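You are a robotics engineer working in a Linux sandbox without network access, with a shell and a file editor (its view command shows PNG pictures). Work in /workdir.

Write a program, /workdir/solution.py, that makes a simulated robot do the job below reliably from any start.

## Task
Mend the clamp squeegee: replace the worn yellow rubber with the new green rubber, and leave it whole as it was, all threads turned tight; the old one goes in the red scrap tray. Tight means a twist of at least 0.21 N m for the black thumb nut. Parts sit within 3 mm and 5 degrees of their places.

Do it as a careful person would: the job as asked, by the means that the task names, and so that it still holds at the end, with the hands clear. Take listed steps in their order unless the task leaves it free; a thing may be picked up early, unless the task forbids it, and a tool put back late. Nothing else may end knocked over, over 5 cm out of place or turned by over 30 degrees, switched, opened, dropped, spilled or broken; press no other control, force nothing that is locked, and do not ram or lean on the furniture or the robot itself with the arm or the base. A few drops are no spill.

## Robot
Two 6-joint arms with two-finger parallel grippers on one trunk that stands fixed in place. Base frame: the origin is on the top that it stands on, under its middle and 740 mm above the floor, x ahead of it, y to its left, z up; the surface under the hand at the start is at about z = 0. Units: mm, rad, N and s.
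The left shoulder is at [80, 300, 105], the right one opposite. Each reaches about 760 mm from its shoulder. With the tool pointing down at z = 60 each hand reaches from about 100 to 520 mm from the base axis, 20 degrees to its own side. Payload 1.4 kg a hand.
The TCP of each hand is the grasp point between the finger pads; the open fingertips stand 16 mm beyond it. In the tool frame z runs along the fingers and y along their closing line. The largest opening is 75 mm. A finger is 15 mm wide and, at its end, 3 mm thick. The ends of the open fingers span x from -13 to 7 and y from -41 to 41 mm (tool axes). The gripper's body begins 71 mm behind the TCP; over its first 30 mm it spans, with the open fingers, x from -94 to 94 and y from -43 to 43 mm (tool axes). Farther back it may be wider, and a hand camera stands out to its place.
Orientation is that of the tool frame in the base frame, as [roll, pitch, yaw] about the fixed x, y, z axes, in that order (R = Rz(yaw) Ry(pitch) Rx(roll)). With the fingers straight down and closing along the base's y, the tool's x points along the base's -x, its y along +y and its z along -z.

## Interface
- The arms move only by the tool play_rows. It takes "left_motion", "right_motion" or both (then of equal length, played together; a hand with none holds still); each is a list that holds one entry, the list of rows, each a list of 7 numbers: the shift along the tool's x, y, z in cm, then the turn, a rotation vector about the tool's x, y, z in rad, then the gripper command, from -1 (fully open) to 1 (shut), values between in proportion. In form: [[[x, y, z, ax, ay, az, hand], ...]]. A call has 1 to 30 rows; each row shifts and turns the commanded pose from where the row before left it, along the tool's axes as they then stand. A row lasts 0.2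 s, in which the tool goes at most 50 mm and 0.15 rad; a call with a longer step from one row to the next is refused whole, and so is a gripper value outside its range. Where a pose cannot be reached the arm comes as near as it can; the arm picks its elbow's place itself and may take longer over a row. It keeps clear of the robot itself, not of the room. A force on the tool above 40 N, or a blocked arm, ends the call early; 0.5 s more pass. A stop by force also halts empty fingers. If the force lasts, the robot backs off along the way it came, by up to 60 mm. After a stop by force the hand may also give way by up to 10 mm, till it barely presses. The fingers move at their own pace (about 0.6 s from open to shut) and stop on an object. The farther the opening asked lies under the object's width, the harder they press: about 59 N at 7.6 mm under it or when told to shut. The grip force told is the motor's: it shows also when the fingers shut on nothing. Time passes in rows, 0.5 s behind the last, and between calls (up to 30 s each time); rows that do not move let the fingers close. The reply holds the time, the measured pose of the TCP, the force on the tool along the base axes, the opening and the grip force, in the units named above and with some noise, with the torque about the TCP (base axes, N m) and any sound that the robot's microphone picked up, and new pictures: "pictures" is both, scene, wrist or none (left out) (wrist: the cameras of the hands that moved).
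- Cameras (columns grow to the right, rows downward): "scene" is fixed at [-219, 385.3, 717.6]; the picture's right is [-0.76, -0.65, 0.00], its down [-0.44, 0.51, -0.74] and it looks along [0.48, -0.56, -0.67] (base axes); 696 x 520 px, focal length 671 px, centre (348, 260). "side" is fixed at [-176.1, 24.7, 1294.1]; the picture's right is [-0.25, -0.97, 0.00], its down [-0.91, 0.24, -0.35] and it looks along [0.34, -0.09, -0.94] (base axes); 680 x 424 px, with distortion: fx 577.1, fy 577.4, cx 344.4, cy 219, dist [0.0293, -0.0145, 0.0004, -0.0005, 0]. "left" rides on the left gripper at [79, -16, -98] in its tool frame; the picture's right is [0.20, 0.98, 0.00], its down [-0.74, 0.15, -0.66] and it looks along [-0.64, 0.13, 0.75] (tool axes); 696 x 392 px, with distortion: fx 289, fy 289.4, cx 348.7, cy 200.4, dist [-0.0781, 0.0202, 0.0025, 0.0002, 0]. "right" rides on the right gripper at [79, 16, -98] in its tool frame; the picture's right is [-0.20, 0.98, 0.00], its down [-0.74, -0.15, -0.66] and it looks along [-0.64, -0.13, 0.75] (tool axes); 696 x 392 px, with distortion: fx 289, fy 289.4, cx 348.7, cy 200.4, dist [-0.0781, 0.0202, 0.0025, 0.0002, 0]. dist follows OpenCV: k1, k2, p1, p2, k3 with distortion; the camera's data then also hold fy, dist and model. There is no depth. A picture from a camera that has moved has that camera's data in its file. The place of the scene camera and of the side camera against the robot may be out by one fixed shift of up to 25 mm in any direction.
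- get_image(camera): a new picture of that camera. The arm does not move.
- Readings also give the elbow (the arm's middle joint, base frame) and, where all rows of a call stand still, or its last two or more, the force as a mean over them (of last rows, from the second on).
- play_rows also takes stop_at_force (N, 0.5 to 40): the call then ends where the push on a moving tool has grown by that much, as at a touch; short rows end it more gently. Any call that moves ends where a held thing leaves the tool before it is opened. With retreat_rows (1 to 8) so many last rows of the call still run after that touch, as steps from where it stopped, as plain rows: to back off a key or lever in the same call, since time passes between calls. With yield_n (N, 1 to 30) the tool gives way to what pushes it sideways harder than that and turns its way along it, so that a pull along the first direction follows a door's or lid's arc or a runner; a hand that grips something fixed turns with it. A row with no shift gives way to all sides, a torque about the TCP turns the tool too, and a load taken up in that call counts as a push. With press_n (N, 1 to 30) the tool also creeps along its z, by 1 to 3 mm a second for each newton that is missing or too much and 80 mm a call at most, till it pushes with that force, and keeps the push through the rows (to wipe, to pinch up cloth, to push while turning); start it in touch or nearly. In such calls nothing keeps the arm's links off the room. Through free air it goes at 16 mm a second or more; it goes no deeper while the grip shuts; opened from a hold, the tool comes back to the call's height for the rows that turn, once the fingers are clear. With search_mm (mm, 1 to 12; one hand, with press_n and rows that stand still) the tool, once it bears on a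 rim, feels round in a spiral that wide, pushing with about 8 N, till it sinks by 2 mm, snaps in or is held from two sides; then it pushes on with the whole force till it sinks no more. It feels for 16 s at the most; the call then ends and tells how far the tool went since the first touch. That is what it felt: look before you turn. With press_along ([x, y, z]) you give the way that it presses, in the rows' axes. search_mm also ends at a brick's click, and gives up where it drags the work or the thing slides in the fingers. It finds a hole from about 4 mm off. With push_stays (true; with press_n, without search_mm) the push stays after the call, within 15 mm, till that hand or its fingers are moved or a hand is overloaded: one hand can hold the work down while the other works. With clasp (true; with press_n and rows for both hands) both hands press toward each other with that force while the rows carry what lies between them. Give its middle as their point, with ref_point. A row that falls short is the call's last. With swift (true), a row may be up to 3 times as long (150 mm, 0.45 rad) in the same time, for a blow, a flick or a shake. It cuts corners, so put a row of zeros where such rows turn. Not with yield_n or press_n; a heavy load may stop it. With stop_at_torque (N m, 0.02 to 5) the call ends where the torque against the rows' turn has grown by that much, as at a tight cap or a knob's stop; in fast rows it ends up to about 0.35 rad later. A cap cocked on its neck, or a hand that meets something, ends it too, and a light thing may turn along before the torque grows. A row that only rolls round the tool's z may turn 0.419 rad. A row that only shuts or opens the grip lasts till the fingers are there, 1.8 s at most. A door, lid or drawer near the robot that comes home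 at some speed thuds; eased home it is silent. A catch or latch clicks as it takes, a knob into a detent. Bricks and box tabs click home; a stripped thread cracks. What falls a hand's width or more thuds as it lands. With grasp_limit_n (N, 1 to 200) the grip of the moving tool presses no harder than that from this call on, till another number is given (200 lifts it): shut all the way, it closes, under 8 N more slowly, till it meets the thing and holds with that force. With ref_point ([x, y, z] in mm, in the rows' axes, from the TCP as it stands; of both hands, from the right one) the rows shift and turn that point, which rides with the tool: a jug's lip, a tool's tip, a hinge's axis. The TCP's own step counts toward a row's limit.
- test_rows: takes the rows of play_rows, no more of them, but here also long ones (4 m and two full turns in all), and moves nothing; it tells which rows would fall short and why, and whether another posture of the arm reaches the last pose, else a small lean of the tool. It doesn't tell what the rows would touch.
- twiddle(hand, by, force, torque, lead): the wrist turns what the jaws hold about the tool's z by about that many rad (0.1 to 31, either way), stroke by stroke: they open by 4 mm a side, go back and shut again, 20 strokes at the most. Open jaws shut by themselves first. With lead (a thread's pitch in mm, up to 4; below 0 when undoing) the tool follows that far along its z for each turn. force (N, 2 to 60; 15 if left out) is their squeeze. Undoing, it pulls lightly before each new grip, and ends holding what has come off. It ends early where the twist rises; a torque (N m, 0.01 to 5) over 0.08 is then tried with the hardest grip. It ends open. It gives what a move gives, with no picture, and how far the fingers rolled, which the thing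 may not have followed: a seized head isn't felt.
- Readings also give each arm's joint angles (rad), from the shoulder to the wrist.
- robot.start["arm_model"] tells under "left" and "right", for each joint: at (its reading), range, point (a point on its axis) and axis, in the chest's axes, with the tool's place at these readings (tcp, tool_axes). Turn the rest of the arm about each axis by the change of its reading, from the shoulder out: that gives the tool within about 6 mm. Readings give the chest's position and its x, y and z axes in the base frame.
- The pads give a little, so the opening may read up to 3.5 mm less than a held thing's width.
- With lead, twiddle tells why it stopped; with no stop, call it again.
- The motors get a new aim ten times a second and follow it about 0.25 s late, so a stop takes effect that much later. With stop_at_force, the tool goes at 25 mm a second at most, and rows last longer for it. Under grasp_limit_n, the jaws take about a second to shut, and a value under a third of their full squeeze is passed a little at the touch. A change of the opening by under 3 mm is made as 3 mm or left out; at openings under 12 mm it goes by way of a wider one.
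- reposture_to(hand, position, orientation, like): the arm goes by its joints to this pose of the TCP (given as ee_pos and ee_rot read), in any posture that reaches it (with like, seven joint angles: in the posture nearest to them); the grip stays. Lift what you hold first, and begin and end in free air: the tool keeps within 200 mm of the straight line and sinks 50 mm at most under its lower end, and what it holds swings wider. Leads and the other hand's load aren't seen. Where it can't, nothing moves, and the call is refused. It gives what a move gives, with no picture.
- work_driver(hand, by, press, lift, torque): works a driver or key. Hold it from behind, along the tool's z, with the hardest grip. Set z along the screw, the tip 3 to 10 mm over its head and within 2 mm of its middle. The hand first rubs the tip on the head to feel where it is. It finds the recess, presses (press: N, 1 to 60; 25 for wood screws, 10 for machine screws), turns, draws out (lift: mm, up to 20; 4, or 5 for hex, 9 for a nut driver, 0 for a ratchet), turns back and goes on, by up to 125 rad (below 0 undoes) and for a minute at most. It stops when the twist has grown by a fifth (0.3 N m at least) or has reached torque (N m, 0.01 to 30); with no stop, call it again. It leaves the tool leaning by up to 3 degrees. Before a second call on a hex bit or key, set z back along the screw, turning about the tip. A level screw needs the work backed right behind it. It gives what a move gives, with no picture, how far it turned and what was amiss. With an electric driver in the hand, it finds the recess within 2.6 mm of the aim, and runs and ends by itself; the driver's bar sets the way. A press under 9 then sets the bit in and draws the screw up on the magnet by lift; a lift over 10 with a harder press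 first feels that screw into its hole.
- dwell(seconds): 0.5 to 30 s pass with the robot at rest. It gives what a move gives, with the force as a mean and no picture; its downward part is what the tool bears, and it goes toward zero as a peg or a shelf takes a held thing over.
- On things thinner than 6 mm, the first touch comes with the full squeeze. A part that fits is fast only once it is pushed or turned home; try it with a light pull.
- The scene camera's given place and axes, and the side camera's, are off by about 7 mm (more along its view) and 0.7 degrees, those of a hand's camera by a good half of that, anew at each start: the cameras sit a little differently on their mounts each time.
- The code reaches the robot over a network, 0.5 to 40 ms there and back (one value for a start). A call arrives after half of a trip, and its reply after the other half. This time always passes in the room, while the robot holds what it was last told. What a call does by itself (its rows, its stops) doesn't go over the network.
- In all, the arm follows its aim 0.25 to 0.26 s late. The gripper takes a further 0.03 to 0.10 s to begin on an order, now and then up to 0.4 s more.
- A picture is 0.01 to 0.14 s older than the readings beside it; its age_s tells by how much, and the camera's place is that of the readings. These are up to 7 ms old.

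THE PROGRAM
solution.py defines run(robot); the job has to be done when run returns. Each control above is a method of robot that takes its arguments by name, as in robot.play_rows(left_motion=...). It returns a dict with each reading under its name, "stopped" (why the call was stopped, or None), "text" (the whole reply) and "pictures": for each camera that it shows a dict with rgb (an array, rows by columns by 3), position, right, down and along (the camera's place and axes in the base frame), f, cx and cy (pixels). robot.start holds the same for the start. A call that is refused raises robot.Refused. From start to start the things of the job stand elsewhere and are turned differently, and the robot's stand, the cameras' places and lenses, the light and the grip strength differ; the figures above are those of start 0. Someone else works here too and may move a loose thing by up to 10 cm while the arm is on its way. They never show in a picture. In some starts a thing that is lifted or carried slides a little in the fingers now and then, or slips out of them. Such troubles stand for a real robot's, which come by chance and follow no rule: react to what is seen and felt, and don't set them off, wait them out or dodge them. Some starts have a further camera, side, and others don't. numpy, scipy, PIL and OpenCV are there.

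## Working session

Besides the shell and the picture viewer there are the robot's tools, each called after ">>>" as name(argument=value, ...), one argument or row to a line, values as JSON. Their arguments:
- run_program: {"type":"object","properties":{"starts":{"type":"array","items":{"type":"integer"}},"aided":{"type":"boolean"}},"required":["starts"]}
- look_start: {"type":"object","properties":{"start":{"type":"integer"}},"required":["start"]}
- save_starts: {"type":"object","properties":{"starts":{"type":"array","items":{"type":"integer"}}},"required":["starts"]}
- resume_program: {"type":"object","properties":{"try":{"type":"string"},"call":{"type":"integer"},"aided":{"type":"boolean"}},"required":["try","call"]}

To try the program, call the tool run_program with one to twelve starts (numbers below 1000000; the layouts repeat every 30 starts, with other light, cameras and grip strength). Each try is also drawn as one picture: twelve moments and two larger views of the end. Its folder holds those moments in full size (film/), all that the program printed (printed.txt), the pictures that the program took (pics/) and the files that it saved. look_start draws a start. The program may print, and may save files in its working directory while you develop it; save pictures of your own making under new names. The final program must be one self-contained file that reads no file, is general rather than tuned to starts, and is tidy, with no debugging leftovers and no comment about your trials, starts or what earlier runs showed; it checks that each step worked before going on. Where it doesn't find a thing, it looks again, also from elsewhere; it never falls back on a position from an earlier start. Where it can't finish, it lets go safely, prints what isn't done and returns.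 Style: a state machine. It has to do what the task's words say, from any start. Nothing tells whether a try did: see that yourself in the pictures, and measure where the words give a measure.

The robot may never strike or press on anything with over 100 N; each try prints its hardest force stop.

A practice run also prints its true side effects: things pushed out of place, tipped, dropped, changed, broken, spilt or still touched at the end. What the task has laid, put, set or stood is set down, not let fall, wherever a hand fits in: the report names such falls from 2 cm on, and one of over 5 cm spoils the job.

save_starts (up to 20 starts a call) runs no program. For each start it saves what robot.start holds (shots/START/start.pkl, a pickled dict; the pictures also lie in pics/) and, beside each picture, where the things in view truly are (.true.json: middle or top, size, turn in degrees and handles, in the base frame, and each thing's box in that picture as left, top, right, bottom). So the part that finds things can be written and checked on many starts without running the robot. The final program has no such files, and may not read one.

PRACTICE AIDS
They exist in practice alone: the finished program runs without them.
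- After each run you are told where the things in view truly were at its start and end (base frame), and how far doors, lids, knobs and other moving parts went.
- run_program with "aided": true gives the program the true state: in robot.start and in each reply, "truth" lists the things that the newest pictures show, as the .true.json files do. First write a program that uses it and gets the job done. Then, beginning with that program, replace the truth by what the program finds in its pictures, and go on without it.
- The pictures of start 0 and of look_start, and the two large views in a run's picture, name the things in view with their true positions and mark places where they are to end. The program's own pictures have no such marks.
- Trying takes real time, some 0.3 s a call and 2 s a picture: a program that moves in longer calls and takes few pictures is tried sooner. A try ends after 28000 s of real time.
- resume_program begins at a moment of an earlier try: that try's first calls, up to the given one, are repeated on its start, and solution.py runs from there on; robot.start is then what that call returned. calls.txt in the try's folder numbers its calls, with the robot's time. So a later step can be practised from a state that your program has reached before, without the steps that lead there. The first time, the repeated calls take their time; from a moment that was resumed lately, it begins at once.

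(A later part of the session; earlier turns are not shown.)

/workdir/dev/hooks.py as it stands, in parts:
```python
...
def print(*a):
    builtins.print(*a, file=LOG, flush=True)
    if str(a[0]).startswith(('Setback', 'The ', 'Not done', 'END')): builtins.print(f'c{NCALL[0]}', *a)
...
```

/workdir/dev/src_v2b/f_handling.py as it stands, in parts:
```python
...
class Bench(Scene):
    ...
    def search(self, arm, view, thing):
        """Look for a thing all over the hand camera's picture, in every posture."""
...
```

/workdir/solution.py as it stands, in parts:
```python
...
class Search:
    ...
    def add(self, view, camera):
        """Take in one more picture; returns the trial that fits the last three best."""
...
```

```bash
cd /workdir && cat dev/src/e_scene.py
```

```text
# ---------------------------------------------------------------- what the cameras tell

NARROW, WIDE, WIDEST = (8, 4, 2.5), (20, 12, 6, 3, 2.5), (40, 30, 20, 12, 8, 4, 2.5)   # search windows, pixels
SEARCH_AREA = (-230, 150, -440, 440)
Edges = namedtuple('Edges', 'points pixels normals weights contrast noise kinds')


def spot(sights, marks, area, yaws, cell, count=1):
    """The likeliest poses of a pattern of marks within an area, in the frame of the cameras' poses.

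    The pictures are laid flat at each mark's height, and the pattern is tried at every place and yaw.
    """
    reach = int(max(norm(np.array(face)[:, :2]).max() for _, face in marks) / cell) + 8
    xs, ys = [np.arange(low - reach * cell, high + reach * cell, cell) for low, high in (area[:2], area[2:])]
    ground = np.dstack(np.meshgrid(xs, ys))
    plans = []
    for material, face in marks:
        votes, voters = 0, 0
        for view, camera in sights:
            points = apply(inv(camera), np.insert(ground, 2, face[0][2], axis=2))
            pixels = view.project(points)
            shown = view.sees(pixels) & (points[..., 2] > 20)
            votes += shown * (1.3 * looks_like(view.colours(pixels), material) - 0.3)
            voters += shown
        plans.append(np.float32(votes / np.maximum(voters, 1)))
    best, best_yaw = -np.inf, 0
    for yaw in yaws:
        score = 0
        for plan, (_, face) in zip(plans, marks):
            stencil = np.zeros((2 * reach + 1,) * 2, np.float32)
            cv2.fillPoly(stencil, [np.int32(16 * (apply(at(yaw=yaw), face)[:, :2] / cell + reach))], 1, shift=4)
            rim = cv2.dilate(stencil, np.ones((9, 9), np.uint8)) - stencil
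            score += cv2.matchTemplate(plan, stencil - 0.6 * rim, cv2.TM_CCORR) / stencil.sum() / len(marks)
        best, best_yaw = np.maximum(best, score), np.where(score > best, yaw, best_yaw)
    found = []
    for _ in range(count):
        row, column = np.unravel_index(np.argmax(best), best.shape)
        if best[row, column] > 0.1:
            found.append(at(xs[column + reach], ys[row + reach], 0, best_yaw[row, column]))
        cv2.circle(best, (int(column), int(row)), int(18 / cell), -1, -1)
    return found


def footprint(points, margin):
    hull = cv2.convexHull(np.float32(points[:, :2]))
    return cv2.convexHull(np.float32(hull + circle(0, 0, 0, margin)[::3, :2]).reshape(-1, 2))


class Scene:
    """The things on the board, and where they are thought to be."""

    def __init__(self):
        self.board, self.handle, self.tray, self.bar = Board(), Handle(), Tray(), Bar()
        self.old = Rubber('worn rubber', at(z=PLATE_TOP), 'yellow')
        self.new = Rubber('new rubber', at(-20, 335, PLATE_TOP, np.pi / 2), 'green')
        self.nuts = [Nut('right nut', STUDS[0]), Nut('left nut', STUDS[1])]
        self.things = [self.board, self.handle, self.tray, self.old, self.new, self.bar, *self.nuts]

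    def on_studs(self, part):
        holes = apply(inv(self.handle.pose) @ part.place(), part.holes)
        near = np.hypot(holes[:, 0], abs(holes[:, 1]) - STUDS[1]) < 4.5
        return bool(near.all() and holes[:, 2].max() < STUD_TOP - 0.5)

    def riders(self):
        """The parts that go wherever the handle goes."""
        return [part for part in self.things if isinstance(part, Part) and not part.holder and self.on_studs(part)]

    def jostle(self):
        """Allow for the squeegee's play between its cleats after it was touched."""
        self.handle.unsettle(1.2, 0, 0, 0.6)
        for part in self.riders():
            part.unsettle(0.25, 0, 0, 0.15)

    def floor(self, part, points, margin):
        """The height of the highest thing but `part` within `margin` of the points, as seen from above."""
        outline = footprint(points, margin)
        bodies = [apply(thing.place(), shape.vertices) for thing in self.things if thing is not part
                  for shape in thing.shapes if not shape.hollow]
        return max([0.0] + [body[:, 2].max() for body in bodies
                            if cv2.intersectConvexConvex(outline, cv2.convexHull(np.float32(body[:, :2])))[0] > 0])

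    def room(self, part, points):
        return np.min([thing.distance(points) for thing in self.things if thing is not part], axis=0)

    def find_edges(self, view, thing, poses, window):
        """A thing's visible outline points, and the edges that the picture has near them."""
        pieces = [Edges(np.zeros((0, 3)), np.zeros((0, 2)), np.zeros((0, 2)), [], [], [], np.zeros(0, str))]
        for shape in thing.showing(inv(poses[thing])[:3, 3], (inv(poses[thing]) @ poses[self.board])[:3, 2]):
            points, pixels, normals = shape.outline(view, poses[thing])
            if not len(points):
                continue
            shown = view.sees(pixels[None])[0]
            for other, pose in poses.items():
                eye, targets = inv(pose)[:3, 3], apply(inv(pose) @ poses[thing], points)
                if other is thing and shape.solid and shape.inner == 'any':   # no edge shows against more of the same
                    targets = 2 * targets - eye
                for cover in other.shapes:
                    if cover.solid and cover is not shape and not (shape.hollow and other is thing):
                        shown &= ~cover.covers(eye, targets, -0.4 if other is thing else 0.6)
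            if shown.any():
                points, pixels, normals = points[shown], pixels[shown], normals[shown]
                offsets, quality, contrast = view.find_edges(pixels, normals, shape.inner, shape.outer, window)
                weights = quality * (quality > 0.2) / shape.noise ** 2
                pieces.append(Edges(points, pixels + offsets[:, None] * normals, normals, weights, contrast,
                                    [shape.noise] * len(points), [shape.kind] * len(points)))
        return Edges(*map(np.concatenate, zip(*pieces)))


def misfit(view, edges, pose):
    """By how many pixels the points miss their edges, and how that varies with a twist in the camera's axes."""
    seen = apply(pose, edges.points)
    miss, *nudged = [((view.project(seen + nudge) - edges.pixels) * edges.normals).sum(1)
                     for nudge in (0, *1e-3 * np.eye(3))]
    pull = (np.array(nudged) - miss).T * 1e3
    return miss, np.c_[pull, np.cross(seen, pull)]


class Fit:
    """The `change` of some unknowns that lays outlines best on edges; `root` is a root of their covariance."""

    def __init__(self, root, windows):
        state = np.zeros(len(root))
        for window in windows:
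            self.edges = self.measure(root @ state, window)
            trust = 0.15 * np.concatenate([edges.weights for edges in self.edges])
            for tolerance in (window / 2, window / 4, window / 5):
                miss, slopes = map(np.concatenate, zip(*self.linearise(root @ state)))
                slopes = slopes @ root
                weighted = slopes.T * trust / (1 + (miss / max(tolerance, 0.7)) ** 2) ** 2
                information = weighted @ slopes + np.eye(len(root))
                state = state - np.linalg.solve(information, weighted @ miss + state)
        self.change, self.doubt, self.strain = root @ state, root @ np.linalg.solve(information, root.T), state @ state
        self.fitting = [(abs(miss) < 0.5 + 1.5 * edges.noise) & (edges.weights > 0)
                        for edges, (miss, _) in zip(self.edges, self.linearise(self.change))]

    def measure(self, change, window):
        """The edges near each outline."""
        raise NotImplementedError

    def linearise(self, change):
        """For each outline, by how many pixels its points miss their edges and how that varies with `change`."""
        raise NotImplementedError


class Update(Fit):
    """The arm's errors and all things' poses, fitted to one picture of its hand camera."""

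    def __init__(self, scene, arm, view, windows):
        self.scene, self.arm, self.view, self.riders = scene, arm, view, scene.riders()
        self.blocks = {thing: slice(10 + 6 * k, 16 + 6 * k) for k, thing in enumerate(scene.things)}
        doubts = [arm.grown_doubt(), *(thing.doubt for thing in scene.things)]
        super().__init__(block_diag(*map(np.linalg.cholesky, doubts)), windows)
        self.matches = {thing: thing.judge(edges.points, edges.kinds, fitting) if len(fitting) >= ENOUGH_POINTS else 0.0
                        for thing, edges, fitting in zip(scene.things, self.edges, self.fitting)}
        self.missed = [thing for thing, fitting in zip(scene.things, self.fitting)
                       if len(fitting) >= 2 * ENOUGH_POINTS and fitting.mean() < 0.3]
        self.merit = sum(map(sum, self.fitting)) - self.strain

    @classmethod
    def best(cls, scene, arm, view):
        return max((cls(scene, arm, view, windows) for windows in (NARROW, WIDE)), key=lambda fit: fit.merit)

    def camera(self, change):
        return self.arm.tool(self.arm.errors + change[:10]) @ self.arm.mount

    def poses(self, change):
        poses = {thing: thing.pose @ from_twist(change[block]) for thing, block in self.blocks.items()}
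        shift = poses[self.scene.handle] @ inv(self.scene.handle.pose)
        return {thing: shift @ pose if thing in self.riders else pose for thing, pose in poses.items()}

    def in_camera(self, change):
        camera = self.camera(change)
        return {thing: inv(self.arm.mount if thing.holder else camera) @ pose
                for thing, pose in self.poses(change).items()}

    def measure(self, change, window):
        poses = self.in_camera(change)
        return [self.scene.find_edges(self.view, thing, poses, window) for thing in self.scene.things]

    def linearise(self, change):
        camera, poses = self.camera(change), self.in_camera(change)
        motion = np.array([to_twist(inv(camera) @ self.camera(change[:10] + nudge)) for nudge in 1e-5 * np.eye(10)]) * 1e5
        for thing, edges in zip(self.scene.things, self.edges):
            miss, slope = misfit(self.view, edges, poses[thing])
            slopes = np.zeros((len(miss), len(change)))
            for body in (thing, self.scene.handle) if thing in self.riders else (thing,):
                slopes[:, self.blocks[body]] = slope @ adjoint(poses[body])
            if not thing.holder:
                slopes[:, :10] = -slope @ motion.T
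            yield miss, slopes

    def accept(self):
        for thing, match in self.matches.items():
            thing.match, thing.lost = match, match <= FAIR and (thing.lost or thing in self.missed)
        seen = [thing for thing in self.scene.things if thing.seen]
        if any(not thing.holder for thing in seen):
            self.arm.errors, self.arm.doubt = self.arm.errors + self.change[:10], self.doubt[:10, :10]
            self.arm.sighted_at = self.arm.joints
        if any(thing in self.riders for thing in seen):
            seen.append(self.scene.handle)
        for thing, block in self.blocks.items():
            if thing in seen:
                thing.doubt = self.doubt[block, block]
            else:
                self.change[block] = 0
        for thing, pose in self.poses(self.change).items():
            thing.pose = from_twist(to_twist(pose))


class Trial(Fit):
    """One thing's pose, fitted from a guess to `sights`: pictures with the poses of their cameras."""

    def __init__(self, scene, sights, thing, guess, deviations, windows=WIDE):
        self.scene, self.sights, self.thing, self.guess, self.deviations = scene, sights, thing, guess, deviations
        super().__init__(np.linalg.cholesky(spread(guess, *deviations)), windows)
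        self.place = guess @ from_twist(self.change)
        self.matches = [thing.judge(edges.points, edges.kinds, fitting)
                        for edges, fitting in zip(self.edges, self.fitting) if len(fitting) >= ENOUGH_POINTS]
        self.match = np.mean(self.matches or [0])
        odds = 0.87 if slant_of(self.place) > 0.2 else 1
        if isinstance(thing, Part):   # it cannot be sunk into the handle or the board, however well it fits there
            body = apply(self.place, np.vstack(np.linspace(thing.corners, thing.corners * [1, -1, 1], 5)))
            self.match *= ramp(scene.handle.distance(body), -9, -3.5)
            odds *= ramp(body[:, 2] - BOARD_TOP * over_board(body, 0), -16, -2).min()
        clearness = [edges.contrast @ fitting / (len(fitting) + ENOUGH_POINTS)
                     for edges, fitting in zip(self.edges, self.fitting)]
        self.merit = np.mean(clearness) * (self.match + 0.1) ** 2 * odds

    def edges_at(self, place, window):
        scene, thing = self.scene, self.thing
        places = {other: place if other is thing else other.place() for other in scene.things}
        return [scene.find_edges(view, thing, {other: inv(camera) @ pose for other, pose in places.items()}, window)
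                for view, camera in self.sights]

    def measure(self, change, window):
        return self.edges_at(self.guess @ from_twist(change), window)

    def linearise(self, change):
        for (view, camera), edges in zip(self.sights, self.edges):
            pose = inv(camera) @ self.guess @ from_twist(change)
            miss, slope = misfit(view, edges, pose)
            yield miss, slope @ adjoint(pose)

    def nudged(self):
        """The trial anew, after a shift by a few millimetres to where most of the outline lies on edges."""
        guess = max((at(x, y) @ self.place for x, y in product(np.linspace(-6, 6, 9), repeat=2)),
                    key=lambda place: sum(edges.contrast.sum() for edges in self.edges_at(place, 2)))
        return Trial(self.scene, self.sights, self.thing, guess, self.deviations, NARROW[1:])

    def accept(self):
        thing = self.thing
        thing.pose = from_twist(to_twist(inv(thing.holder.tool()) @ self.place if thing.holder else self.place))
        thing.doubt, thing.match, thing.lost = self.doubt, self.match, False


def best_first(trials):
    """The trials, best first, with the most promising also tried nudged."""
    ranked = sorted(trials, key=lambda trial: -trial.merit)
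    if ranked[0].match < 0.9:
        ranked += [trial.nudged() for trial in ranked[:6]]
    return sorted(ranked, key=lambda trial: -trial.merit)


def leading_places(trials):
    places = [trial.place for trial in trials[:30]]
    return [place for k, place in enumerate(places) if not count_near(place, places[:k])][:10]


class Search:
    """The hunt for a thing, in every posture and all over the board, through one picture after the other."""

    def __init__(self, scene, thing):
        self.scene, self.thing = scene, thing
        self.sights, self.leads, self.best = [], [thing.pose], None

    def guesses(self):
        """Poses in which it would rest under the patches that look like it in the latest picture."""
        thing, is_nut = self.thing, isinstance(self.thing, Nut)
        yaws = [0] if is_nut else np.arctan2(-thing.pose[0, 1], thing.pose[1, 1]) + np.arange(-90, 90, 3) * DEG
        tried = [(nut.place() @ nut.middle, 20) for nut in self.scene.nuts if is_nut and nut is not thing and not nut.lost]
        for height, mark in product((BOARD_TOP, BAR_TOP), thing.marks):
            sights = [(view, at(z=-height) @ camera) for view, camera in self.sights[-1:]]
            for place in spot(sights, [mark], SEARCH_AREA, yaws, 3.0, count=4):
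                if all(norm((place - other)[:2, 3]) > radius for other, radius in tried):
                    tried.append((place, 5))
                    floor = self.scene.floor(thing, apply(place, np.array(mark[1]) * 0.4), 1)
                    floor = min(floor, STUD_TOP - 3) if isinstance(thing, Part) else BOARD_TOP
                    for posture in thing.postures:
                        yield thing.resting(place @ posture, *(place @ thing.middle)[:2, 3], floor)

    def fit(self, sights, guesses):
        thing = self.thing
        return best_first(Trial(self.scene, sights, thing, thing.face_up(guess), thing.leeway(guess)) for guess in guesses)

    def add(self, view, camera):
        """Take in one more picture; returns the trial that fits the last three best."""
        view.hide_beyond(camera, SEARCH_AREA)
        self.sights.append((view, camera))
        trials = self.fit(self.sights[-1:], [*self.leads, *self.guesses()])
        if len(self.sights) > 1:
            trials = self.fit(self.sights[-3:], self.leads + leading_places(trials))
        self.leads, self.best = leading_places(trials), trials[0]
        return self.best

    def is_over(self):
        """Two pictures have to agree; the longer it takes, the poorer a match will do."""
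        return len(self.best.matches) > 1 and self.best.match > max(0.55, 0.78 - 0.02 * len(self.sights))
```

```bash
cd /workdir && cat dev/src/d_arm.py dev/src/b_vision.py
```

```text
# ---------------------------------------------------------------- the arms

class Chain:
    """The joints of one arm, as the robot describes them."""

    def __init__(self, model, chest):
        self.used = [i for i, axis in enumerate(model['axis']) if norm(axis) > 0.5]
        self.home = np.array(model['at'])[self.used]
        self.low, self.high = np.array(model['range'])[self.used].T + [[0.045], [-0.045]]
        self.points = apply(chest, np.array(model['point'])[self.used])
        axes = np.array(model['axis'])[self.used] @ chest[:3, :3].T
        self.axes = unit(axes)
        tool_axes = Rotation.from_matrix(np.array(model['tool_axes']).T).as_matrix()
        self.tool = chest @ rigid(model['tcp'], tool_axes)

    def narrow(self, joint, reading):
        """Keep a joint short of a reading at which it has met its end."""
        if abs(reading - self.low[joint]) < 0.12:
            self.low[joint] = reading + 0.025
        if abs(reading - self.high[joint]) < 0.12:
            self.high[joint] = reading - 0.025

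    def forward(self, joints, with_jacobian=False):
        pose, axes, points = np.eye(4), [], []
        for axis, point, turn in zip(self.axes, self.points, joints - self.home):
            axes.append(pose[:3, :3] @ axis)
            points.append(apply(pose, point))
            rotation = cv2.Rodrigues(axis * turn)[0]
            pose = pose @ rigid(point - rotation @ point, rotation)
        pose = pose @ self.tool
        if with_jacobian:
            return pose, np.c_[np.cross(axes, pose[:3, 3] - np.array(points)), axes].T
        return pose

    def inverse(self, goal, joints, offsets=0.0):
        """Joint readings for a pose; at a joint's limit the tool leans rather than miss the place."""
        weight = np.array([1, 1, 1, 40, 40, 40])
        for _ in range(40):
            pose, jacobian = self.forward(joints + offsets, True)
            turn = Rotation.from_matrix(goal[:3, :3] @ pose[:3, :3].T).as_rotvec()
            error = np.r_[goal[:3, 3] - pose[:3, 3], turn] * weight
            free = np.ones(6, bool)
            for _ in range(2):
                part = jacobian * weight[:, None] * free
                step = np.linalg.solve(part.T @ part + 4 * np.eye(6), part.T @ error)
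                free = ~(((joints <= self.low) & (step < 0)) | ((joints >= self.high) & (step > 0)))
            joints = np.clip(joints + step / max(1, abs(step).max() / 0.25), self.low, self.high)
            if abs(step).max() < 2e-5:
                break
        return joints


# The outline of the finger on the tool's +y side, y counted from its pad.
FINGER = np.array([[-43.1, 1.66, -27.35], [-7.1, -0.19, 13.56], [4.59, 0.32, 15.41],
                   [5.75, 2.74, 14.96], [5.95, 7.5, -12.71], [6.12, 25.0, -55.0]])
FINGER_ROOT = np.array([[7.0, 27.0, -58.0], [7.0, 28.0, -75.0], [-60.0, 0.0, -75.0]])
HAND_BODY = box(-94, 94, -43, 43, -150, -71)
FULL_OPENING = 75.0
SHIVER, ELBOW_ROOM = np.array([1, 1, -1, 1, 1, 1]), np.array([0, 0, 0.02, 0, 0, 0])
FELL_SHORT = 'fell short of its aim'


def fingers(points, opening):
    """Points of one finger, placed on both."""
    return [(points + [0, opening / 2, 0]) * [1, side, 1] for side in (-1, 1)]


def hand_points(opening):
    """Points on the fingers' edges, the hand's heel and its camera, which are what may run into things."""
    edge = np.vstack([[-92, 0, -52], FINGER[0], [-11, 0, 16], [6, 0, 16], FINGER[3:]])
    heel = [(x, y, -52) for x in (-92, -84) for y in range(-45, 46, 9)]
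    camera = [(x, y, z) for x, z in ((88, -93), (102, -107)) for y in range(-30, 31, 10)]
    return np.vstack([*fingers(np.vstack(np.linspace(edge[:-1], edge[1:], 10)), opening), heel, camera])


class Arm:
    """One arm: where its tool truly is on the board, and how to bring it somewhere else.

    `errors` holds the six joints' offsets from their readings, then the board's x, y, z and yaw
    in the base frame. `lag` is how far each joint's command is ahead of the joint by friction.
    """
    ERROR_START = np.r_[np.full(6, 2.5 * DEG), 20, 20, 1.5, 2 * DEG]
    ERROR_DRIFT = np.r_[np.array([0.2, 0.1, 0.1, 0.12, 0.15, 0.1]) * DEG, 0.1, 0.1, 0.1, 0]

    def __init__(self, robot, side):
        self.robot, self.side = robot, side
        start = robot.start
        self.chain = Chain(start['arm_model'][side], rigid(start['chest position'], np.array(start['chest axes']).T))
        self.assume_board(at())
        self.friction = np.array([0.25, 0.55, 0.47, 0.3, 0.32, 0.38]) * DEG
        self.lag, self.unsure = np.zeros(6), 30.0
        self.opening = FULL_OPENING
        self.note(start)
        self.command = self.plan = self.rest = self.sighted_at = self.joints
        self.load, self.gain = None, np.ones(3)
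        self.mount = inv(self.chain.forward(self.joints)) @ View(start['pictures'][side]).told_pose

    def note(self, reply):
        """Take in the readings of a reply."""
        def reading(name):
            return np.array(reply[f'{self.side}_{name}'])
        pose = rigid(reading('ee_pos'), Rotation.from_euler('xyz', reading('ee_rot')).as_matrix())
        self.joints = self.chain.inverse(pose, reading('joint angles')[self.chain.used])
        self.width, self.force, self.twist = float(reading('grip_width')), reading('ft_force'), reading('moment')[2]
        self.reply = reply
        return reply

    def tool(self, errors=None, joints=None):
        errors = self.errors if errors is None else errors
        joints = self.joints if joints is None else joints
        return inv(at(*errors[6:])) @ self.chain.forward(joints + errors[:6])

    def camera(self):
        return self.tool() @ self.mount

    def joints_for(self, pose, near):
        return self.chain.inverse(at(*self.errors[6:]) @ pose, near, self.errors[:6])

    def aim(self):
        return self.tool(joints=self.plan)

    def assume_board(self, pose):
        self.errors = np.r_[np.zeros(6), pose[:3, 3], yaw_of(pose)]
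        self.doubt = np.diag(self.ERROR_START ** 2)

    def grown_doubt(self):
        """The covariance of `errors`, which grows with the way gone since the last picture."""
        way = norm((self.joints - self.sighted_at) * [1, 1, 1, 1, 1, 0.3])
        return self.doubt + np.diag(np.square(self.ERROR_DRIFT * (0.7 + min(way, 2))))

    def is_out(self):
        return abs(self.plan - self.rest).max() > 0.15

    def grips(self):
        return -4.5 < self.width - self.load.span(inv(self.load.pose)) < 14

    def way_to(self, pose):
        """From the arm's foot to a place, as seen from above."""
        return pose[:2, 3] - apply(inv(at(*self.errors[6:])), self.chain.points[0])[:2]

    def is_handy(self, pose):
        return 150 < norm(self.way_to(pose)) < 440

    def bearing(self, pose):
        """The direction on the board from the arm's foot to a place: the middle of the wrist's range."""
        return np.arctan2(*self.way_to(pose)[::-1])

    def heading(self, pose):
        """A tool pose's yaw, counted so that it does not jump within the wrist's range."""
        return self.bearing(pose) + wrap(yaw_of(pose @ DOWN) - self.bearing(pose))

    def between(self, start, goal, step, turn):
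        """Tool poses on the straight way from `start` to `goal`, at most that far apart."""
        ends = [np.r_[pose[:3, 3], self.heading(pose), to_twist(at(yaw=-self.heading(pose)) @ pose @ DOWN)[3:]]
                for pose in (start, goal)]
        way = ends[1] - ends[0]
        count = int(np.ceil(max(1, norm(way[:3]) / step, norm(way[3:]) / turn)))
        return [at(*row[:4]) @ from_twist([0, 0, 0, *row[4:]]) @ DOWN for row in np.linspace(*ends, count + 1)[1:]]

    def reaches(self, pose, lean=1.5 * DEG):
        """Whether the tool gets there, leaning by no more than that.

        It has to stay clear of the robot's body, of the other arm and of the leaflet that leans behind the board.
        """
        if norm(self.way_to(pose)) < 140 or (apply(pose, HAND_BODY) @ [1, 0, -0.85]).max() > 135:
            return False
        near = np.r_[self.bearing(pose) + self.errors[9], self.rest[1:]]
        joints = self.joints_for(pose, near)
        miss = to_twist(inv(pose) @ self.tool(joints=joints))
        sideways = abs(self.chain.forward(joints)[1, 3] - self.chain.points[0, 1])
        if norm(miss[:3]) > 3 or norm(miss[3:]) > lean or sideways > 460:
            return False
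        step = to_twist(inv(self.chain.forward(self.command)) @ self.chain.forward(joints + ELBOW_ROOM))
        return "robot's body" not in self.robot.test_rows(**self.motion([step]))['text']

    def reaches_with_load(self, goal):
        return self.reaches(goal @ inv(self.load.pose))

    def overhang(self, goal):
        """How far the fingertips stand out below the load when that is at its goal."""
        hand = apply(goal @ inv(self.load.pose), hand_points(self.width))
        return max(0.0, apply(goal, self.load.corners)[:, 2].min() - hand[:, 2].min())

    def view(self):
        """The hand camera's picture, with the fingers masked."""
        if self.side not in self.reply['pictures']:
            self.reply = dict(self.reply, pictures=self.robot.get_image(camera=self.side)['pictures'])
        view = View(self.reply['pictures'][self.side], self.gain)
        body = np.array([[7, -70, -66], [7, 0, -66], [7, 70, -66], [7, 70, -95], [7, -70, -95]])
        for outline in [*fingers(np.vstack([FINGER, FINGER_ROOT]), self.width), body]:
            corners = view.project(apply(inv(self.mount), outline)).round().astype(np.int32)
            cv2.fillPoly(view.hidden, [corners], 255)
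        view.hidden = cv2.dilate(view.hidden, np.ones((5, 5), np.uint8))
        return view

    def calibrate_colours(self):
        """Find the gains under which the camera shows the bare part of the board in its own colour."""
        self.gain = np.ones(3)
        view, points = self.view(), apply(inv(self.camera()), grid(BARE_BOARD, BOARD_TOP, 4.0))
        pixels = view.project(points)
        colours = view.colours(pixels)[view.sees(pixels) & (points[..., 2] > 20)]
        wood = colours[colours[:, 0] > colours[:, 1]]
        tints = (wood / (wood[:, 1:2] + 1e-3))[wood[:, 0] < 248]
        if len(tints) > 50:
            self.gain = BOARD_COLOUR / np.median(tints, axis=0) / np.median(wood[:, 1])

    def calibrate_mount(self):
        """Find how the camera sits on the hand from the outline of the fingers."""
        view = self.view()
        view.hidden[:] = 0
        counts = [20, 5, 2, 10, 20]
        piece = np.repeat(np.arange(5), counts)
        share = np.concatenate([np.arange(1, n + 1) / (n + 1) for n in counts])[:, None]
        points, ahead = [np.vstack(fingers(FINGER[piece] + part * np.diff(FINGER, axis=0)[piece], self.width))
                         for part in (share, share + 0.01)]
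        sides = np.repeat([-1, 1], len(piece))[:, None]
        scale = np.array([3, 3, 3, 0.003, 0.003, 0.003])
        told = inv(self.chain.forward(self.joints)) @ view.told_pose

        def pixels(shift, which=points):
            return view.project(apply(inv(told @ from_twist(shift * scale)), which))

        shift = np.zeros(6)
        for window in (28, 16, 8, 4, 3):
            normals = unit(pixels(shift, ahead) - pixels(shift))[:, ::-1] * [1, -1] * sides
            offsets, quality, _ = view.find_edges(pixels(shift), normals, 'black', '~black', window)
            found = pixels(shift) + offsets[:, None] * normals
            for _ in range(4):
                misses = ((pixels(shift) - found) * normals).sum(1)
                slopes = np.array([((pixels(shift + nudge) - pixels(shift)) * normals).sum(1) * 1e3
                                   for nudge in 1e-3 * np.eye(6)])
                weighted = slopes * 2 * (quality > 0.3) / (1 + (4 * misses / window) ** 2) ** 2
                shift = shift - np.linalg.solve(weighted @ slopes.T + np.eye(6), weighted @ misses + shift)
        self.mount = told @ from_twist(shift * scale)
        return np.mean((quality > 0.3) & (abs(misses) < 0.8))

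    def motion(self, steps):
        grip = float(np.clip(1 - 2 * self.opening / FULL_OPENING, -1, 1))
        return {f'{self.side}_motion': [[[*(step * [.1, .1, .1, 1, 1, 1]).tolist(), grip] for step in steps]]}

    def play(self, commands, opening=None, rest=1, look=False, **options):
        """Send the joints through `commands`; returns why the robot stopped early, if it did."""
        self.opening = self.opening if opening is None else opening
        poses = [self.chain.forward(self.command)]
        for last, joints in zip([self.command, *commands], commands):
            twist = to_twist(inv(poses[-1]) @ self.chain.forward(joints)) / (3 if options.get('swift') else 1)
            count = 1 + int(max(norm(twist[:3]) / 46, norm(twist[3:]) / 0.14))
            poses += map(self.chain.forward, np.linspace(last, joints, count + 1)[1:])
        steps = [to_twist(inv(a) @ b) for a, b in zip(poses, poses[1:])] + [np.zeros(6)] * rest
        self.command = commands[-1] if len(commands) else self.command
        for first in range(0, len(steps), 30):
            pictures = 'wrist' if look and first + 30 >= len(steps) else 'none'
            reply = self.note(self.robot.play_rows(**self.motion(steps[first:first + 30]), pictures=pictures, **options))
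            for joint, reading in enumerate(self.joints):
                if f'{joint + 1} at its end' in reply['text']:
                    self.chain.narrow(joint, reading)
            if reply['stopped'] or 'out of reach' in reply['text']:
                self.command = self.joints
                return reply['stopped'] or FELL_SHORT
        return None

    def route(self, goals, step, turn):
        """Commands along straight lines through the goals, ahead by what friction holds back."""
        commands = []
        for start, goal in zip([self.aim(), *goals], goals):
            for pose in self.between(start, goal, step, turn):
                joints = self.joints_for(pose, self.plan)
                self.lag = np.clip(self.lag + 3 * (joints - self.plan), -self.friction, self.friction)
                self.plan = joints
                commands.append(joints + self.lag)
        return commands

    def resync(self, scatter=6.0):
        """In free air, learn from where the joints came to rest where the command stands."""
        share = self.unsure / (self.unsure + scatter)
        self.plan = self.plan + share * (self.joints - self.plan)
        self.command = self.plan + self.lag
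        self.unsure *= 1 - share

    def move(self, *goals, step=25.0, turn=0.11, settle=False, free=True, **options):
        """Go through the goals. To settle, a fading shiver then frees the joints of their friction."""
        before = self.plan
        commands = self.route(goals, step, turn)
        self.unsure += 0.2 + 15 * np.sum((self.plan - before)[:5] ** 2)
        if settle:
            commands += [self.plan + (-1) ** k * size * self.friction * SHIVER
                         for k, size in enumerate(np.linspace(2.6, 0, 10))]
            self.lag = np.zeros(6)
        stopped = self.play(commands, **options)
        if stopped == FELL_SHORT:   # back off, or the next move falls short as well
            way = [before, *commands]
            self.play([way[max(0, norm(way - self.joints).argmin() - 1)]])
        if stopped:
            self.plan, self.lag, self.unsure = self.command, np.zeros(6), 100.0
            if 'stop_at_torque' not in options:
                raise Setback(f'the {self.side} arm {stopped}')
        elif free:
            self.resync(1.0 if settle else 6.0)
        return stopped

    def grip(self, opening, **options):
        self.move(opening=opening, free=False, **options)

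# ---------------------------------------------------------------- pictures

def ramp(value, zero, one):
    return np.clip((value - zero) / (one - zero), 0, 1)


def chroma(rgb):
    return norm(np.log((rgb + 4) / (rgb[..., 1:2] + 4)))


def looks_like(rgb, material):
    """How well colours match a material (0 to 1); '~name' stands for anything else."""
    if material[0] == '~':
        return 1 - looks_like(rgb, material[1:])
    green = rgb[..., 1] + 4
    r, b, light = np.log((rgb[..., 0] + 4) / green), np.log((rgb[..., 2] + 4) / green), green / 160
    ruddy = r + 0.45 * b
    if material == 'wood':
        return (ramp(r, .02, .08) * ramp(ruddy, .14, .07) * ramp(b, -.12, -.2)
                * ramp(b, -.8, -.62) * ramp(light, .35, .55))
    if material == 'mat':
        return ramp(r, .02, -.06) * ramp(r, -.45, -.3)
    if material == 'green':
        return ramp(r, -.18, -.3) * ramp(r + b, -.42, -.56)
    if material == 'red':
        return ramp(r, .5, .7) * ramp(b, -.6, -.45)
    if material == 'yellow':
        return ramp(b, -.48, -.62) * ramp(r, .42, .32) * ramp(r, 0, .1) * ramp(light, .35, .5)
    if material == 'brown':
        return ramp(ruddy, .04, .1) * ramp(r, .7, .55) * ramp(light, .85, .65)
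    if material == 'black':
        return ramp(light, .62, .42) * ramp(ruddy, .12, .06) * ramp(r, -.2, -.1)
    if material == 'metal':
        return ramp(b, -.24, -.12) * ramp(abs(r - .02), .16, .09) * ramp(light, .3, .45)
    if material == 'greyish':
        return ramp(b, -.34, -.24) * ramp(r, -.14, -.04) * ramp(r, .32, .22)
    if material == 'dark':   # black, or grey where it shines
        return np.maximum(looks_like(rgb, 'black'), looks_like(rgb, 'metal') * ramp(light, .95, .75))
    return np.ones_like(green)


class View:
    """One picture with its lens; `hidden` marks the pixels that the fingers cover.

    `gain` evens out the camera's brightness and colour cast, but leaves what is overexposed untinted.
    """

    def __init__(self, picture, gain=np.ones(3)):
        self.rgb = picture['rgb'].astype(np.float32)
        self.rgb *= gain + (gain[1] - gain) * ramp(self.rgb, 235, 255)
        self.size = np.array(self.rgb.shape[1::-1])
        self.focal = np.array([picture['f'], picture.get('fy', picture['f'])])
        self.centre = np.array([picture['cx'], picture['cy']])
        self.dist = picture.get('dist', np.zeros(5))
        axes = np.array([picture['right'], picture['down'], picture['along']]).T
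        self.told_pose = rigid(picture['position'], Rotation.from_matrix(axes).as_matrix())
        self.hidden = np.zeros(self.rgb.shape[:2], np.uint8)

    def project(self, points):
        """Pixels of points given in the camera's axes."""
        xy = np.clip(points[..., :2] / np.maximum(points[..., 2:], 1e-3), -2, 2)
        x, y = xy[..., 0], xy[..., 1]
        k1, k2, p1, p2, k3 = self.dist
        r2 = x * x + y * y
        radial = 1 + r2 * (k1 + r2 * (k2 + r2 * k3))
        bent = [x * radial + 2 * p1 * x * y + p2 * (r2 + 2 * x * x),
                y * radial + 2 * p2 * x * y + p1 * (r2 + 2 * y * y)]
        return np.stack(bent, axis=-1) * self.focal + self.centre

    def colours(self, pixels):
        return cv2.remap(self.rgb, pixels.astype(np.float32), None, cv2.INTER_LINEAR,
                         borderMode=cv2.BORDER_REPLICATE)

    def sees(self, pixels):
        return cv2.remap(self.hidden, pixels.astype(np.float32), None, cv2.INTER_NEAREST,
                         borderMode=cv2.BORDER_CONSTANT, borderValue=255) == 0

    def hide_beyond(self, camera, area):
        """Hide whatever does not show against that area of the table."""
        points = apply(inv(camera), grid(area, 0, 3.0))
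        columns, rows = self.project(points[points[..., 2] > 20]).T
        shown = np.histogram2d(rows, columns, [np.arange(size + 1) for size in self.size[::-1]])[0]
        self.hidden[~ndimage.maximum_filter(shown > 0, 9)] = 255

    def find_edges(self, pixels, normals, inner, outer, window):
        """Offset along each normal to the best edge from `inner` to `outer`, its quality and its contrast."""
        steps = np.arange(-window - 3, window + 3.01, 0.5)
        line = pixels[:, None] + steps[None, :, None] * normals[:, None]
        across = (normals[:, ::-1] * [-1, 1])[:, None]
        profile = sum(self.colours(line + shift * across) for shift in (-1.2, 0, 1.2)) / 3
        seen = self.sees(line)
        smooth = ndimage.uniform_filter1d(profile, 3, axis=1)
        inside, outside = smooth[:, 2:-10], smooth[:, 10:-2]
        change = (outside - inside) / (norm(outside - inside)[..., None] + 1e-6)
        slope = 2 * ndimage.gaussian_filter1d(profile, 1.4, axis=1, order=1)
        before, here, after = [(slope[:, 6 + k:len(steps) - 6 + k] * change).sum(2) for k in (-1, 0, 1)]
        if outer == 'lighter':
            beyond = ramp(outside[..., 1] / (inside[..., 1] + 1), 1.08, 1.25)
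        else:
            beyond = looks_like(outside, outer)
        within = looks_like(inside, inner)
        if inner in ('yellow', 'green', 'red'):   # paled by a sheen, they still outdo the tint of what lies beyond
            tint = (inside + 4) / (outside + 4)
            within = np.maximum(within, 0.6 * looks_like(inside * tint / tint[..., 1:2], inner))
        elif (inner, outer) == ('metal', 'any'):   # tinted by what it mirrors, it is still greyer than that
            within = np.maximum(within, 0.6 * ramp(chroma(inside), 0.42, 0.3) * ramp(chroma(outside) - chroma(inside), 0, 0.06))
        quality = (within * beyond
                   * ramp(here / ramp(inside.max(2), -60, 100), 1.5, 6) * (here >= before) * (here > after)
                   * (seen[:, 2:-10] & seen[:, 6:-6] & seen[:, 10:-2]))
        offsets = steps[6:-6]
        contrast = quality * np.sqrt(np.maximum(here, 0))
        best = np.arange(len(pixels)), np.argmax(contrast * (1 - 0.4 * (offsets / window) ** 2), axis=1)
        fine = 0.25 * (after - before)[best] / np.maximum((2 * here - before - after)[best], 1e-6)
        return offsets[best[1]] + np.clip(fine, -0.25, 0.25), quality[best], contrast[best]


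class Shape:
    """A convex solid or flat face whose outline shows as an edge from `inner` to `outer`.

    A face shows only on the side from which its corners run anticlockwise; a hole not from a low angle.
    """

    def __init__(self, vertices, inner=None, outer='any', noise=0.5, kind='side', hollow=False):
        self.vertices = np.array(vertices, float)
        self.inner, self.outer, self.noise, self.kind = inner, outer, noise, kind
        self.middle = self.vertices.mean(axis=0)
        self.flat = np.linalg.matrix_rank(self.vertices - self.middle, 1e-6) < 3
        self.hollow, self.solid = hollow, not (self.flat or hollow)
        if self.flat:
            order = np.arange(len(self.vertices))
            self.edges = np.c_[order, np.roll(order, -1)]
            self.normal = unit(np.cross(*np.diff(self.vertices[:3], axis=0)))
            return
        hull = ConvexHull(self.vertices)
        self.planes = hull.equations
        self.walls = np.unique(self.planes.round(6), axis=0)
        creases = [(np.delete(corners, k), (face, other))
                   for face, corners in enumerate(hull.simplices)
                   for k, other in enumerate(hull.neighbors[face])
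                   if other > face and abs(self.planes[face] - self.planes[other]).max() > 1e-6]
        self.edges, self.faces = map(np.array, zip(*creases))

    def outline(self, view, pose):
        """Points on the outline as seen with `pose` in the camera, their pixels and normals."""
        eye = inv(pose)[:, 3]
        if self.flat:
            facing = self.normal @ unit(eye[:3] - self.middle) > 0.35 * (self.kind == 'hole')
            edges = self.edges if facing else self.edges[:0]
        else:
            facing = self.planes @ eye > 0
            edges = self.edges[facing[self.faces[:, 0]] != facing[self.faces[:, 1]]]
        first, last = self.vertices[edges[:, 0]], self.vertices[edges[:, 1]]
        counts = np.ceil(norm(last - first) / 0.7).astype(int)
        edge = np.repeat(np.arange(len(edges)), counts)
        rank = np.arange(len(edge)) - (np.cumsum(counts) - counts)[edge] + 0.5
        step = (last - first)[edge] / counts[edge, None]
        points = first[edge] + rank[:, None] * step
        pixels = view.project(apply(pose, points))
        along = view.project(apply(pose, points + step)) - pixels
        in_picture = (apply(pose, points)[:, 2] > 20) & ((pixels > 3) & (pixels < view.size - 4)).all(1)
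        length = norm(along) * in_picture
        spacing = np.clip(length.sum() / 24, 1, 4)
        keep = np.diff(np.cumsum(length) // spacing, prepend=0) > 0
        points, pixels = points[keep], pixels[keep]
        normals = along[keep, ::-1] * [-1, 1] / length[keep, None]
        outward = pixels - view.project(apply(pose, points + 0.01 * (self.middle - points)))
        return points, pixels, normals * np.sign((normals * outward).sum(1))[:, None]

    def covers(self, eye, points, margin):
        """Which of the points this solid, grown by `margin`, hides from the eye."""
        height = self.walls[:, :3] @ eye + self.walls[:, 3] - margin
        rate = (points - eye) @ self.walls[:, :3].T
        cut = -height / np.where(abs(rate) < 1e-9, 1e-9, rate)
        enter, leave = np.where(rate < 0, cut, 0).max(1), np.where(rate >= 0, cut, 9).min(1)
        return (enter < leave) & (enter < 1)


def box(x0, x1, y0, y1, z0, z1, radius=0.0):
    corners = np.array([(x, y, z) for x in (x0 + radius, x1 - radius)
                        for y in (y0 + radius, y1 - radius) for z in (z0 + radius, z1 - radius)])
    if not radius:
        return corners
    angles = np.linspace(0, np.pi / 2, 5)
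    octant = np.unique(np.round([(np.cos(e) * np.cos(a), np.cos(e) * np.sin(a), np.sin(e))
                                 for e in angles for a in angles], 9), axis=0)
    return np.vstack([c + radius * octant * np.sign(c - corners.mean(0)) for c in corners])


def rectangle(x0, x1, y0, y1, z):
    return [(x0, y0, z), (x1, y0, z), (x1, y1, z), (x0, y1, z)]


def circle(x, y, z, radius):
    angles = np.arange(24) * np.pi / 12
    return np.c_[x + radius * np.cos(angles), y + radius * np.sin(angles), np.full(24, z)]


def cylinder(x, y, z0, z1, radius):
    return np.vstack([circle(x, y, z0, radius), circle(x, y, z1, radius)])
```

```bash
cd /workdir && python - <<'E'
import dis, builtins, types, ast, re
src=open('solution.py').read()
code=compile(src,'solution.py','exec')
g={}; exec(code,g)
used=set()
def walk(c):
    for i in dis.get_instructions(c):
        if i.opname in('LOAD_GLOBAL',):
            used.add(i.argval)
            if i.argval not in g and not hasattr(builtins,i.argval): print('undefined',i.argval,c.co_name)
        if i.opname=='LOAD_NAME': used.add(i.argval)
    for k in c.co_consts:
        if isinstance(k,types.CodeType): walk(k)
walk(code)
print('unused globals:',[n for n in g if n not in used and not n.startswith('__')])
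t=ast.parse(src)
defs=[n.name for n in ast.walk(t) if isinstance(n,ast.FunctionDef)]
print('unused defs:',[d for d in set(defs) if len(re.findall(r'\b'+d+r'\b',src))<=defs.count(d) and not d.startswith('__')])
print('max line',max(map(len,src.splitlines())))
print([l for l in src.splitlines() if re.search(r'open\(|truth|pickle|debug|TODO|start \d|trial run',l)])
E
grep -n -B3 -A2 -- '^# ------' solution.py | head -80; ls runs | tail -3
```

```text
unused globals: ['_', 'run']
unused defs: []
max line 128
[]
27-        self.thing = thing
28-
29-
30:# ---------------------------------------------------------------- rigid transforms
31-
32-def rigid(position, rotation):
--
120-DOWN = np.diag([-1.0, 1.0, -1.0, 1.0])   # the tool pointing down, its camera looking along +x
121-
122-
123:# ---------------------------------------------------------------- pictures
124-
125-def ramp(value, zero, one):
--
322-
323-
324-
325:# ---------------------------------------------------------------- the things of the job
326-
327-BOARD_TOP, PLATE_TOP, RUBBER_TOP, BAR_TOP, STUD_TOP = 9.0, 17.0, 26.0, 38.0, 46.0
--
637-        yaws = yaws[np.argsort(0.1 * abs(yaws - yaws.mean()) + abs(lean * np.cos(yaws)))]
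638-        return [self.resting(at(yaw=yaw) @ leaned(lean) @ DOWN @ self.pose, *place[:3, 3]) for yaw in yaws]
639-
640:# ---------------------------------------------------------------- the arms
641-
642-class Chain:
--
941-        self.move(opening=opening, free=False, **options)
942-
943-
944:# ---------------------------------------------------------------- what the cameras tell
945-
946-NARROW, WIDE, WIDEST = (8, 4, 2.5), (20, 12, 6, 3, 2.5), (40, 30, 20, 12, 8, 4, 2.5)   # search windows, pixels
--
1250-        return len(self.best.matches) > 1 and self.best.match > max(0.55, 0.78 - 0.02 * len(self.sights))
1251-
1252-
1253:# ---------------------------------------------------------------- looking, picking up, setting down
1254-
1255-GAPE, _ = GAPES = (16.0, 7.0)   # how much wider than a part the fingers open: as a rule, and in a tight spot
--
1568-        self.set_down(arm, goal)
1569-        self.blocked.clear()
1570-
1571:# ---------------------------------------------------------------- the job
1572-
1573-LEAD = 1 / (2 * np.pi)   # how far the studs' thread moves a nut per radian
032_start133
032_start134
032_start135
```

```bash
cd /workdir && ls runs/032_start129 | head -40; grep -n "Setback\|DROP\|drop" runs/032_start129/printed.txt | head -30; cat dev/build.sh; cat dev/x3.py; ls dev
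```

```text
calls.txt
cp_000_SURVEY.pkl
cp_003_UNDO_RIGHT_NUT.pkl
cp_070_RECOVER.pkl
cp_072_UNDO_RIGHT_NUT.pkl
cp_096_UNDO_LEFT_NUT.pkl
cp_167_REMOVE_BAR.pkl
cp_187_RECOVER.pkl
cp_189_REMOVE_BAR.pkl
cp_208_RECOVER.pkl
cp_211_REMOVE_BAR.pkl
cp_227_RECOVER.pkl
cp_230_REMOVE_BAR.pkl
cp_245_RECOVER.pkl
cp_248_REMOVE_BAR.pkl
cp_263_RECOVER.pkl
cp_266_REMOVE_BAR.pkl
cp_280_RECOVER.pkl
cp_283_REMOVE_BAR.pkl
cp_296_RECOVER.pkl
cp_299_REMOVE_BAR.pkl
cp_312_RECOVER.pkl
cp_315_REMOVE_BAR.pkl
cp_328_RECOVER.pkl
cp_331_REMOVE_BAR.pkl
cp_345_RECOVER.pkl
cp_348_REMOVE_BAR.pkl
cp_362_RECOVER.pkl
cp_365_REMOVE_BAR.pkl
cp_379_RECOVER.pkl
cp_382_REMOVE_BAR.pkl
cp_395_GIVE_UP.pkl
film
film.png
fit
log.txt
pics
printed.txt
solution.py
1:c70 The DROP n0 17 20 (-64.4 -49.6 52.9 | -0.2 -0.7 38.2) ['blac(-1 59 46 y0 t0)', 'blac(-59 -50 17 y33 t0)']
2:c70 Setback (take off the right nut): the right arm the held thing left the tool
3:c187 The DROP bar 2 21 (0.1 -20.4 73.7 | -0.5 -0.4 80.8) ['clam(30 -10 23 y-1 t0)']
4:c187 Setback (lift off the clamp bar): the right arm the held thing left the tool
5:c208 Setback (lift off the clamp bar): the clamp bar is hemmed in
6:c227 Setback (lift off the clamp bar): the clamp bar is hemmed in
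7:c245 Setback (lift off the clamp bar): the clamp bar is hemmed in
8:c263 Setback (lift off the clamp bar): the clamp bar is hemmed in
9:c280 Setback (lift off the clamp bar): the clamp bar is hemmed in
10:c296 Setback (lift off the clamp bar): the clamp bar is hemmed in
11:c312 Setback (lift off the clamp bar): the clamp bar is hemmed in
12:c328 Setback (lift off the clamp bar): the clamp bar is hemmed in
13:c345 Setback (lift off the clamp bar): the clamp bar is hemmed in
14:c362 Setback (lift off the clamp bar): the clamp bar is hemmed in
15:c379 Setback (lift off the clamp bar): the clamp bar is hemmed in
16:c395 Setback (lift off the clamp bar): the clamp bar is hemmed in
#!/bin/bash
# usage: build.sh [RESUME_PKL] [UNTIL] [extra.py]
cd /workdir/dev
cat src/[a-z]_*.py dbg.py > core.py
( cat src/[a-z]_*.py dbg.py hooks.py $3; echo "RESUME='$1'; UNTIL='$2'; QUIET=${QUIET:-0}" ) > ../solution.py
python3 -m pyflakes ../solution.py 2>/dev/null | head; python3 -c "import ast;ast.parse(open('/workdir/solution.py').read())"
# random deliberate drops
SEED, CHANCE = 3, {"bar": 0.7, "new": 0.6, "old": 0.5, "n0": 0.5, "n1": 0.5}
RNG, JOB, DONE = [None], [None], set()
_play2 = Arm.play
def play2(self, commands, *a, **k):
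    stack = [f.name for f in traceback.extract_stack()]
    if self.load and stack[-3] == 'carry':
        name = SHORT[self.load.name]; key = (JOB[0].interrupted, self.side, name)
        chance = CHANCE[name] * (0.55 if 'thread_strip' in stack else 1)
        if key not in DONE and RNG[0].random() < chance:
            DONE.add(key); m = int(RNG[0].integers(1, max(2, min(len(commands) - 1, 22))))
            _play2(self, commands[:m], rest=0); _play2(self, commands[m:m + 1], opening=self.width + 14, rest=2); _play2(self, [], opening=3, look=True)
            print('The DROP', name, m, len(commands), ps(self.tool(), 1), [x for x in true_places().replace(') ', ')|').split('|') if x[:3] == {'old': 'wor', 'new': 'new', 'bar': 'cla'}.get(name, 'bla')])
            return 'the held thing left the tool'
    return _play2(self, commands, *a, **k)
Arm.play = play2
def main(job):
    JOB[0] = job; RNG[0] = np.random.default_rng([SEED, int(job.robot.start['pictures']['left']['rgb'].sum())])
    while job.state not in (State.DONE, State.FAILED): job.step()
    print('END', job.state.name, {k.name: v for k, v in job.setbacks.items() if v})
an1.py
an2.py
an3.py
an4.py
an5.py
an6.py
base0.py
brief.sh
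build.sh
conv.py
core.py
dbg.py
dimfit.py
e1.py
ed.py
exp1.py
exp2.py
exp3.py
exp4.py
exp5.py
exp6.py
expbase.py
flip.pkl
hooks.py
kin.py
mk_ep.py
mont.py
moved.py
off.py
seg.sh
src
src_v1
src_v2a
src_v2b
src_v2c
src_v2d
src_v2e
stress.py
t1.py
t2.py
t3.py
t4.py
t_cast.py
t_col.py
t_col2.py
t_ep.py
t_flip.py
t_l.py
t_lim.py
t_merit.py
t_nut.py
t_plan.py
t_reg.py
t_s.py
t_search.py
t_slide.py
t_sv.py
t_true.py
t_u.py
t_v.py
vis0.py
vis1.py
x1.py
x2.py
x3.py
x4.py
```

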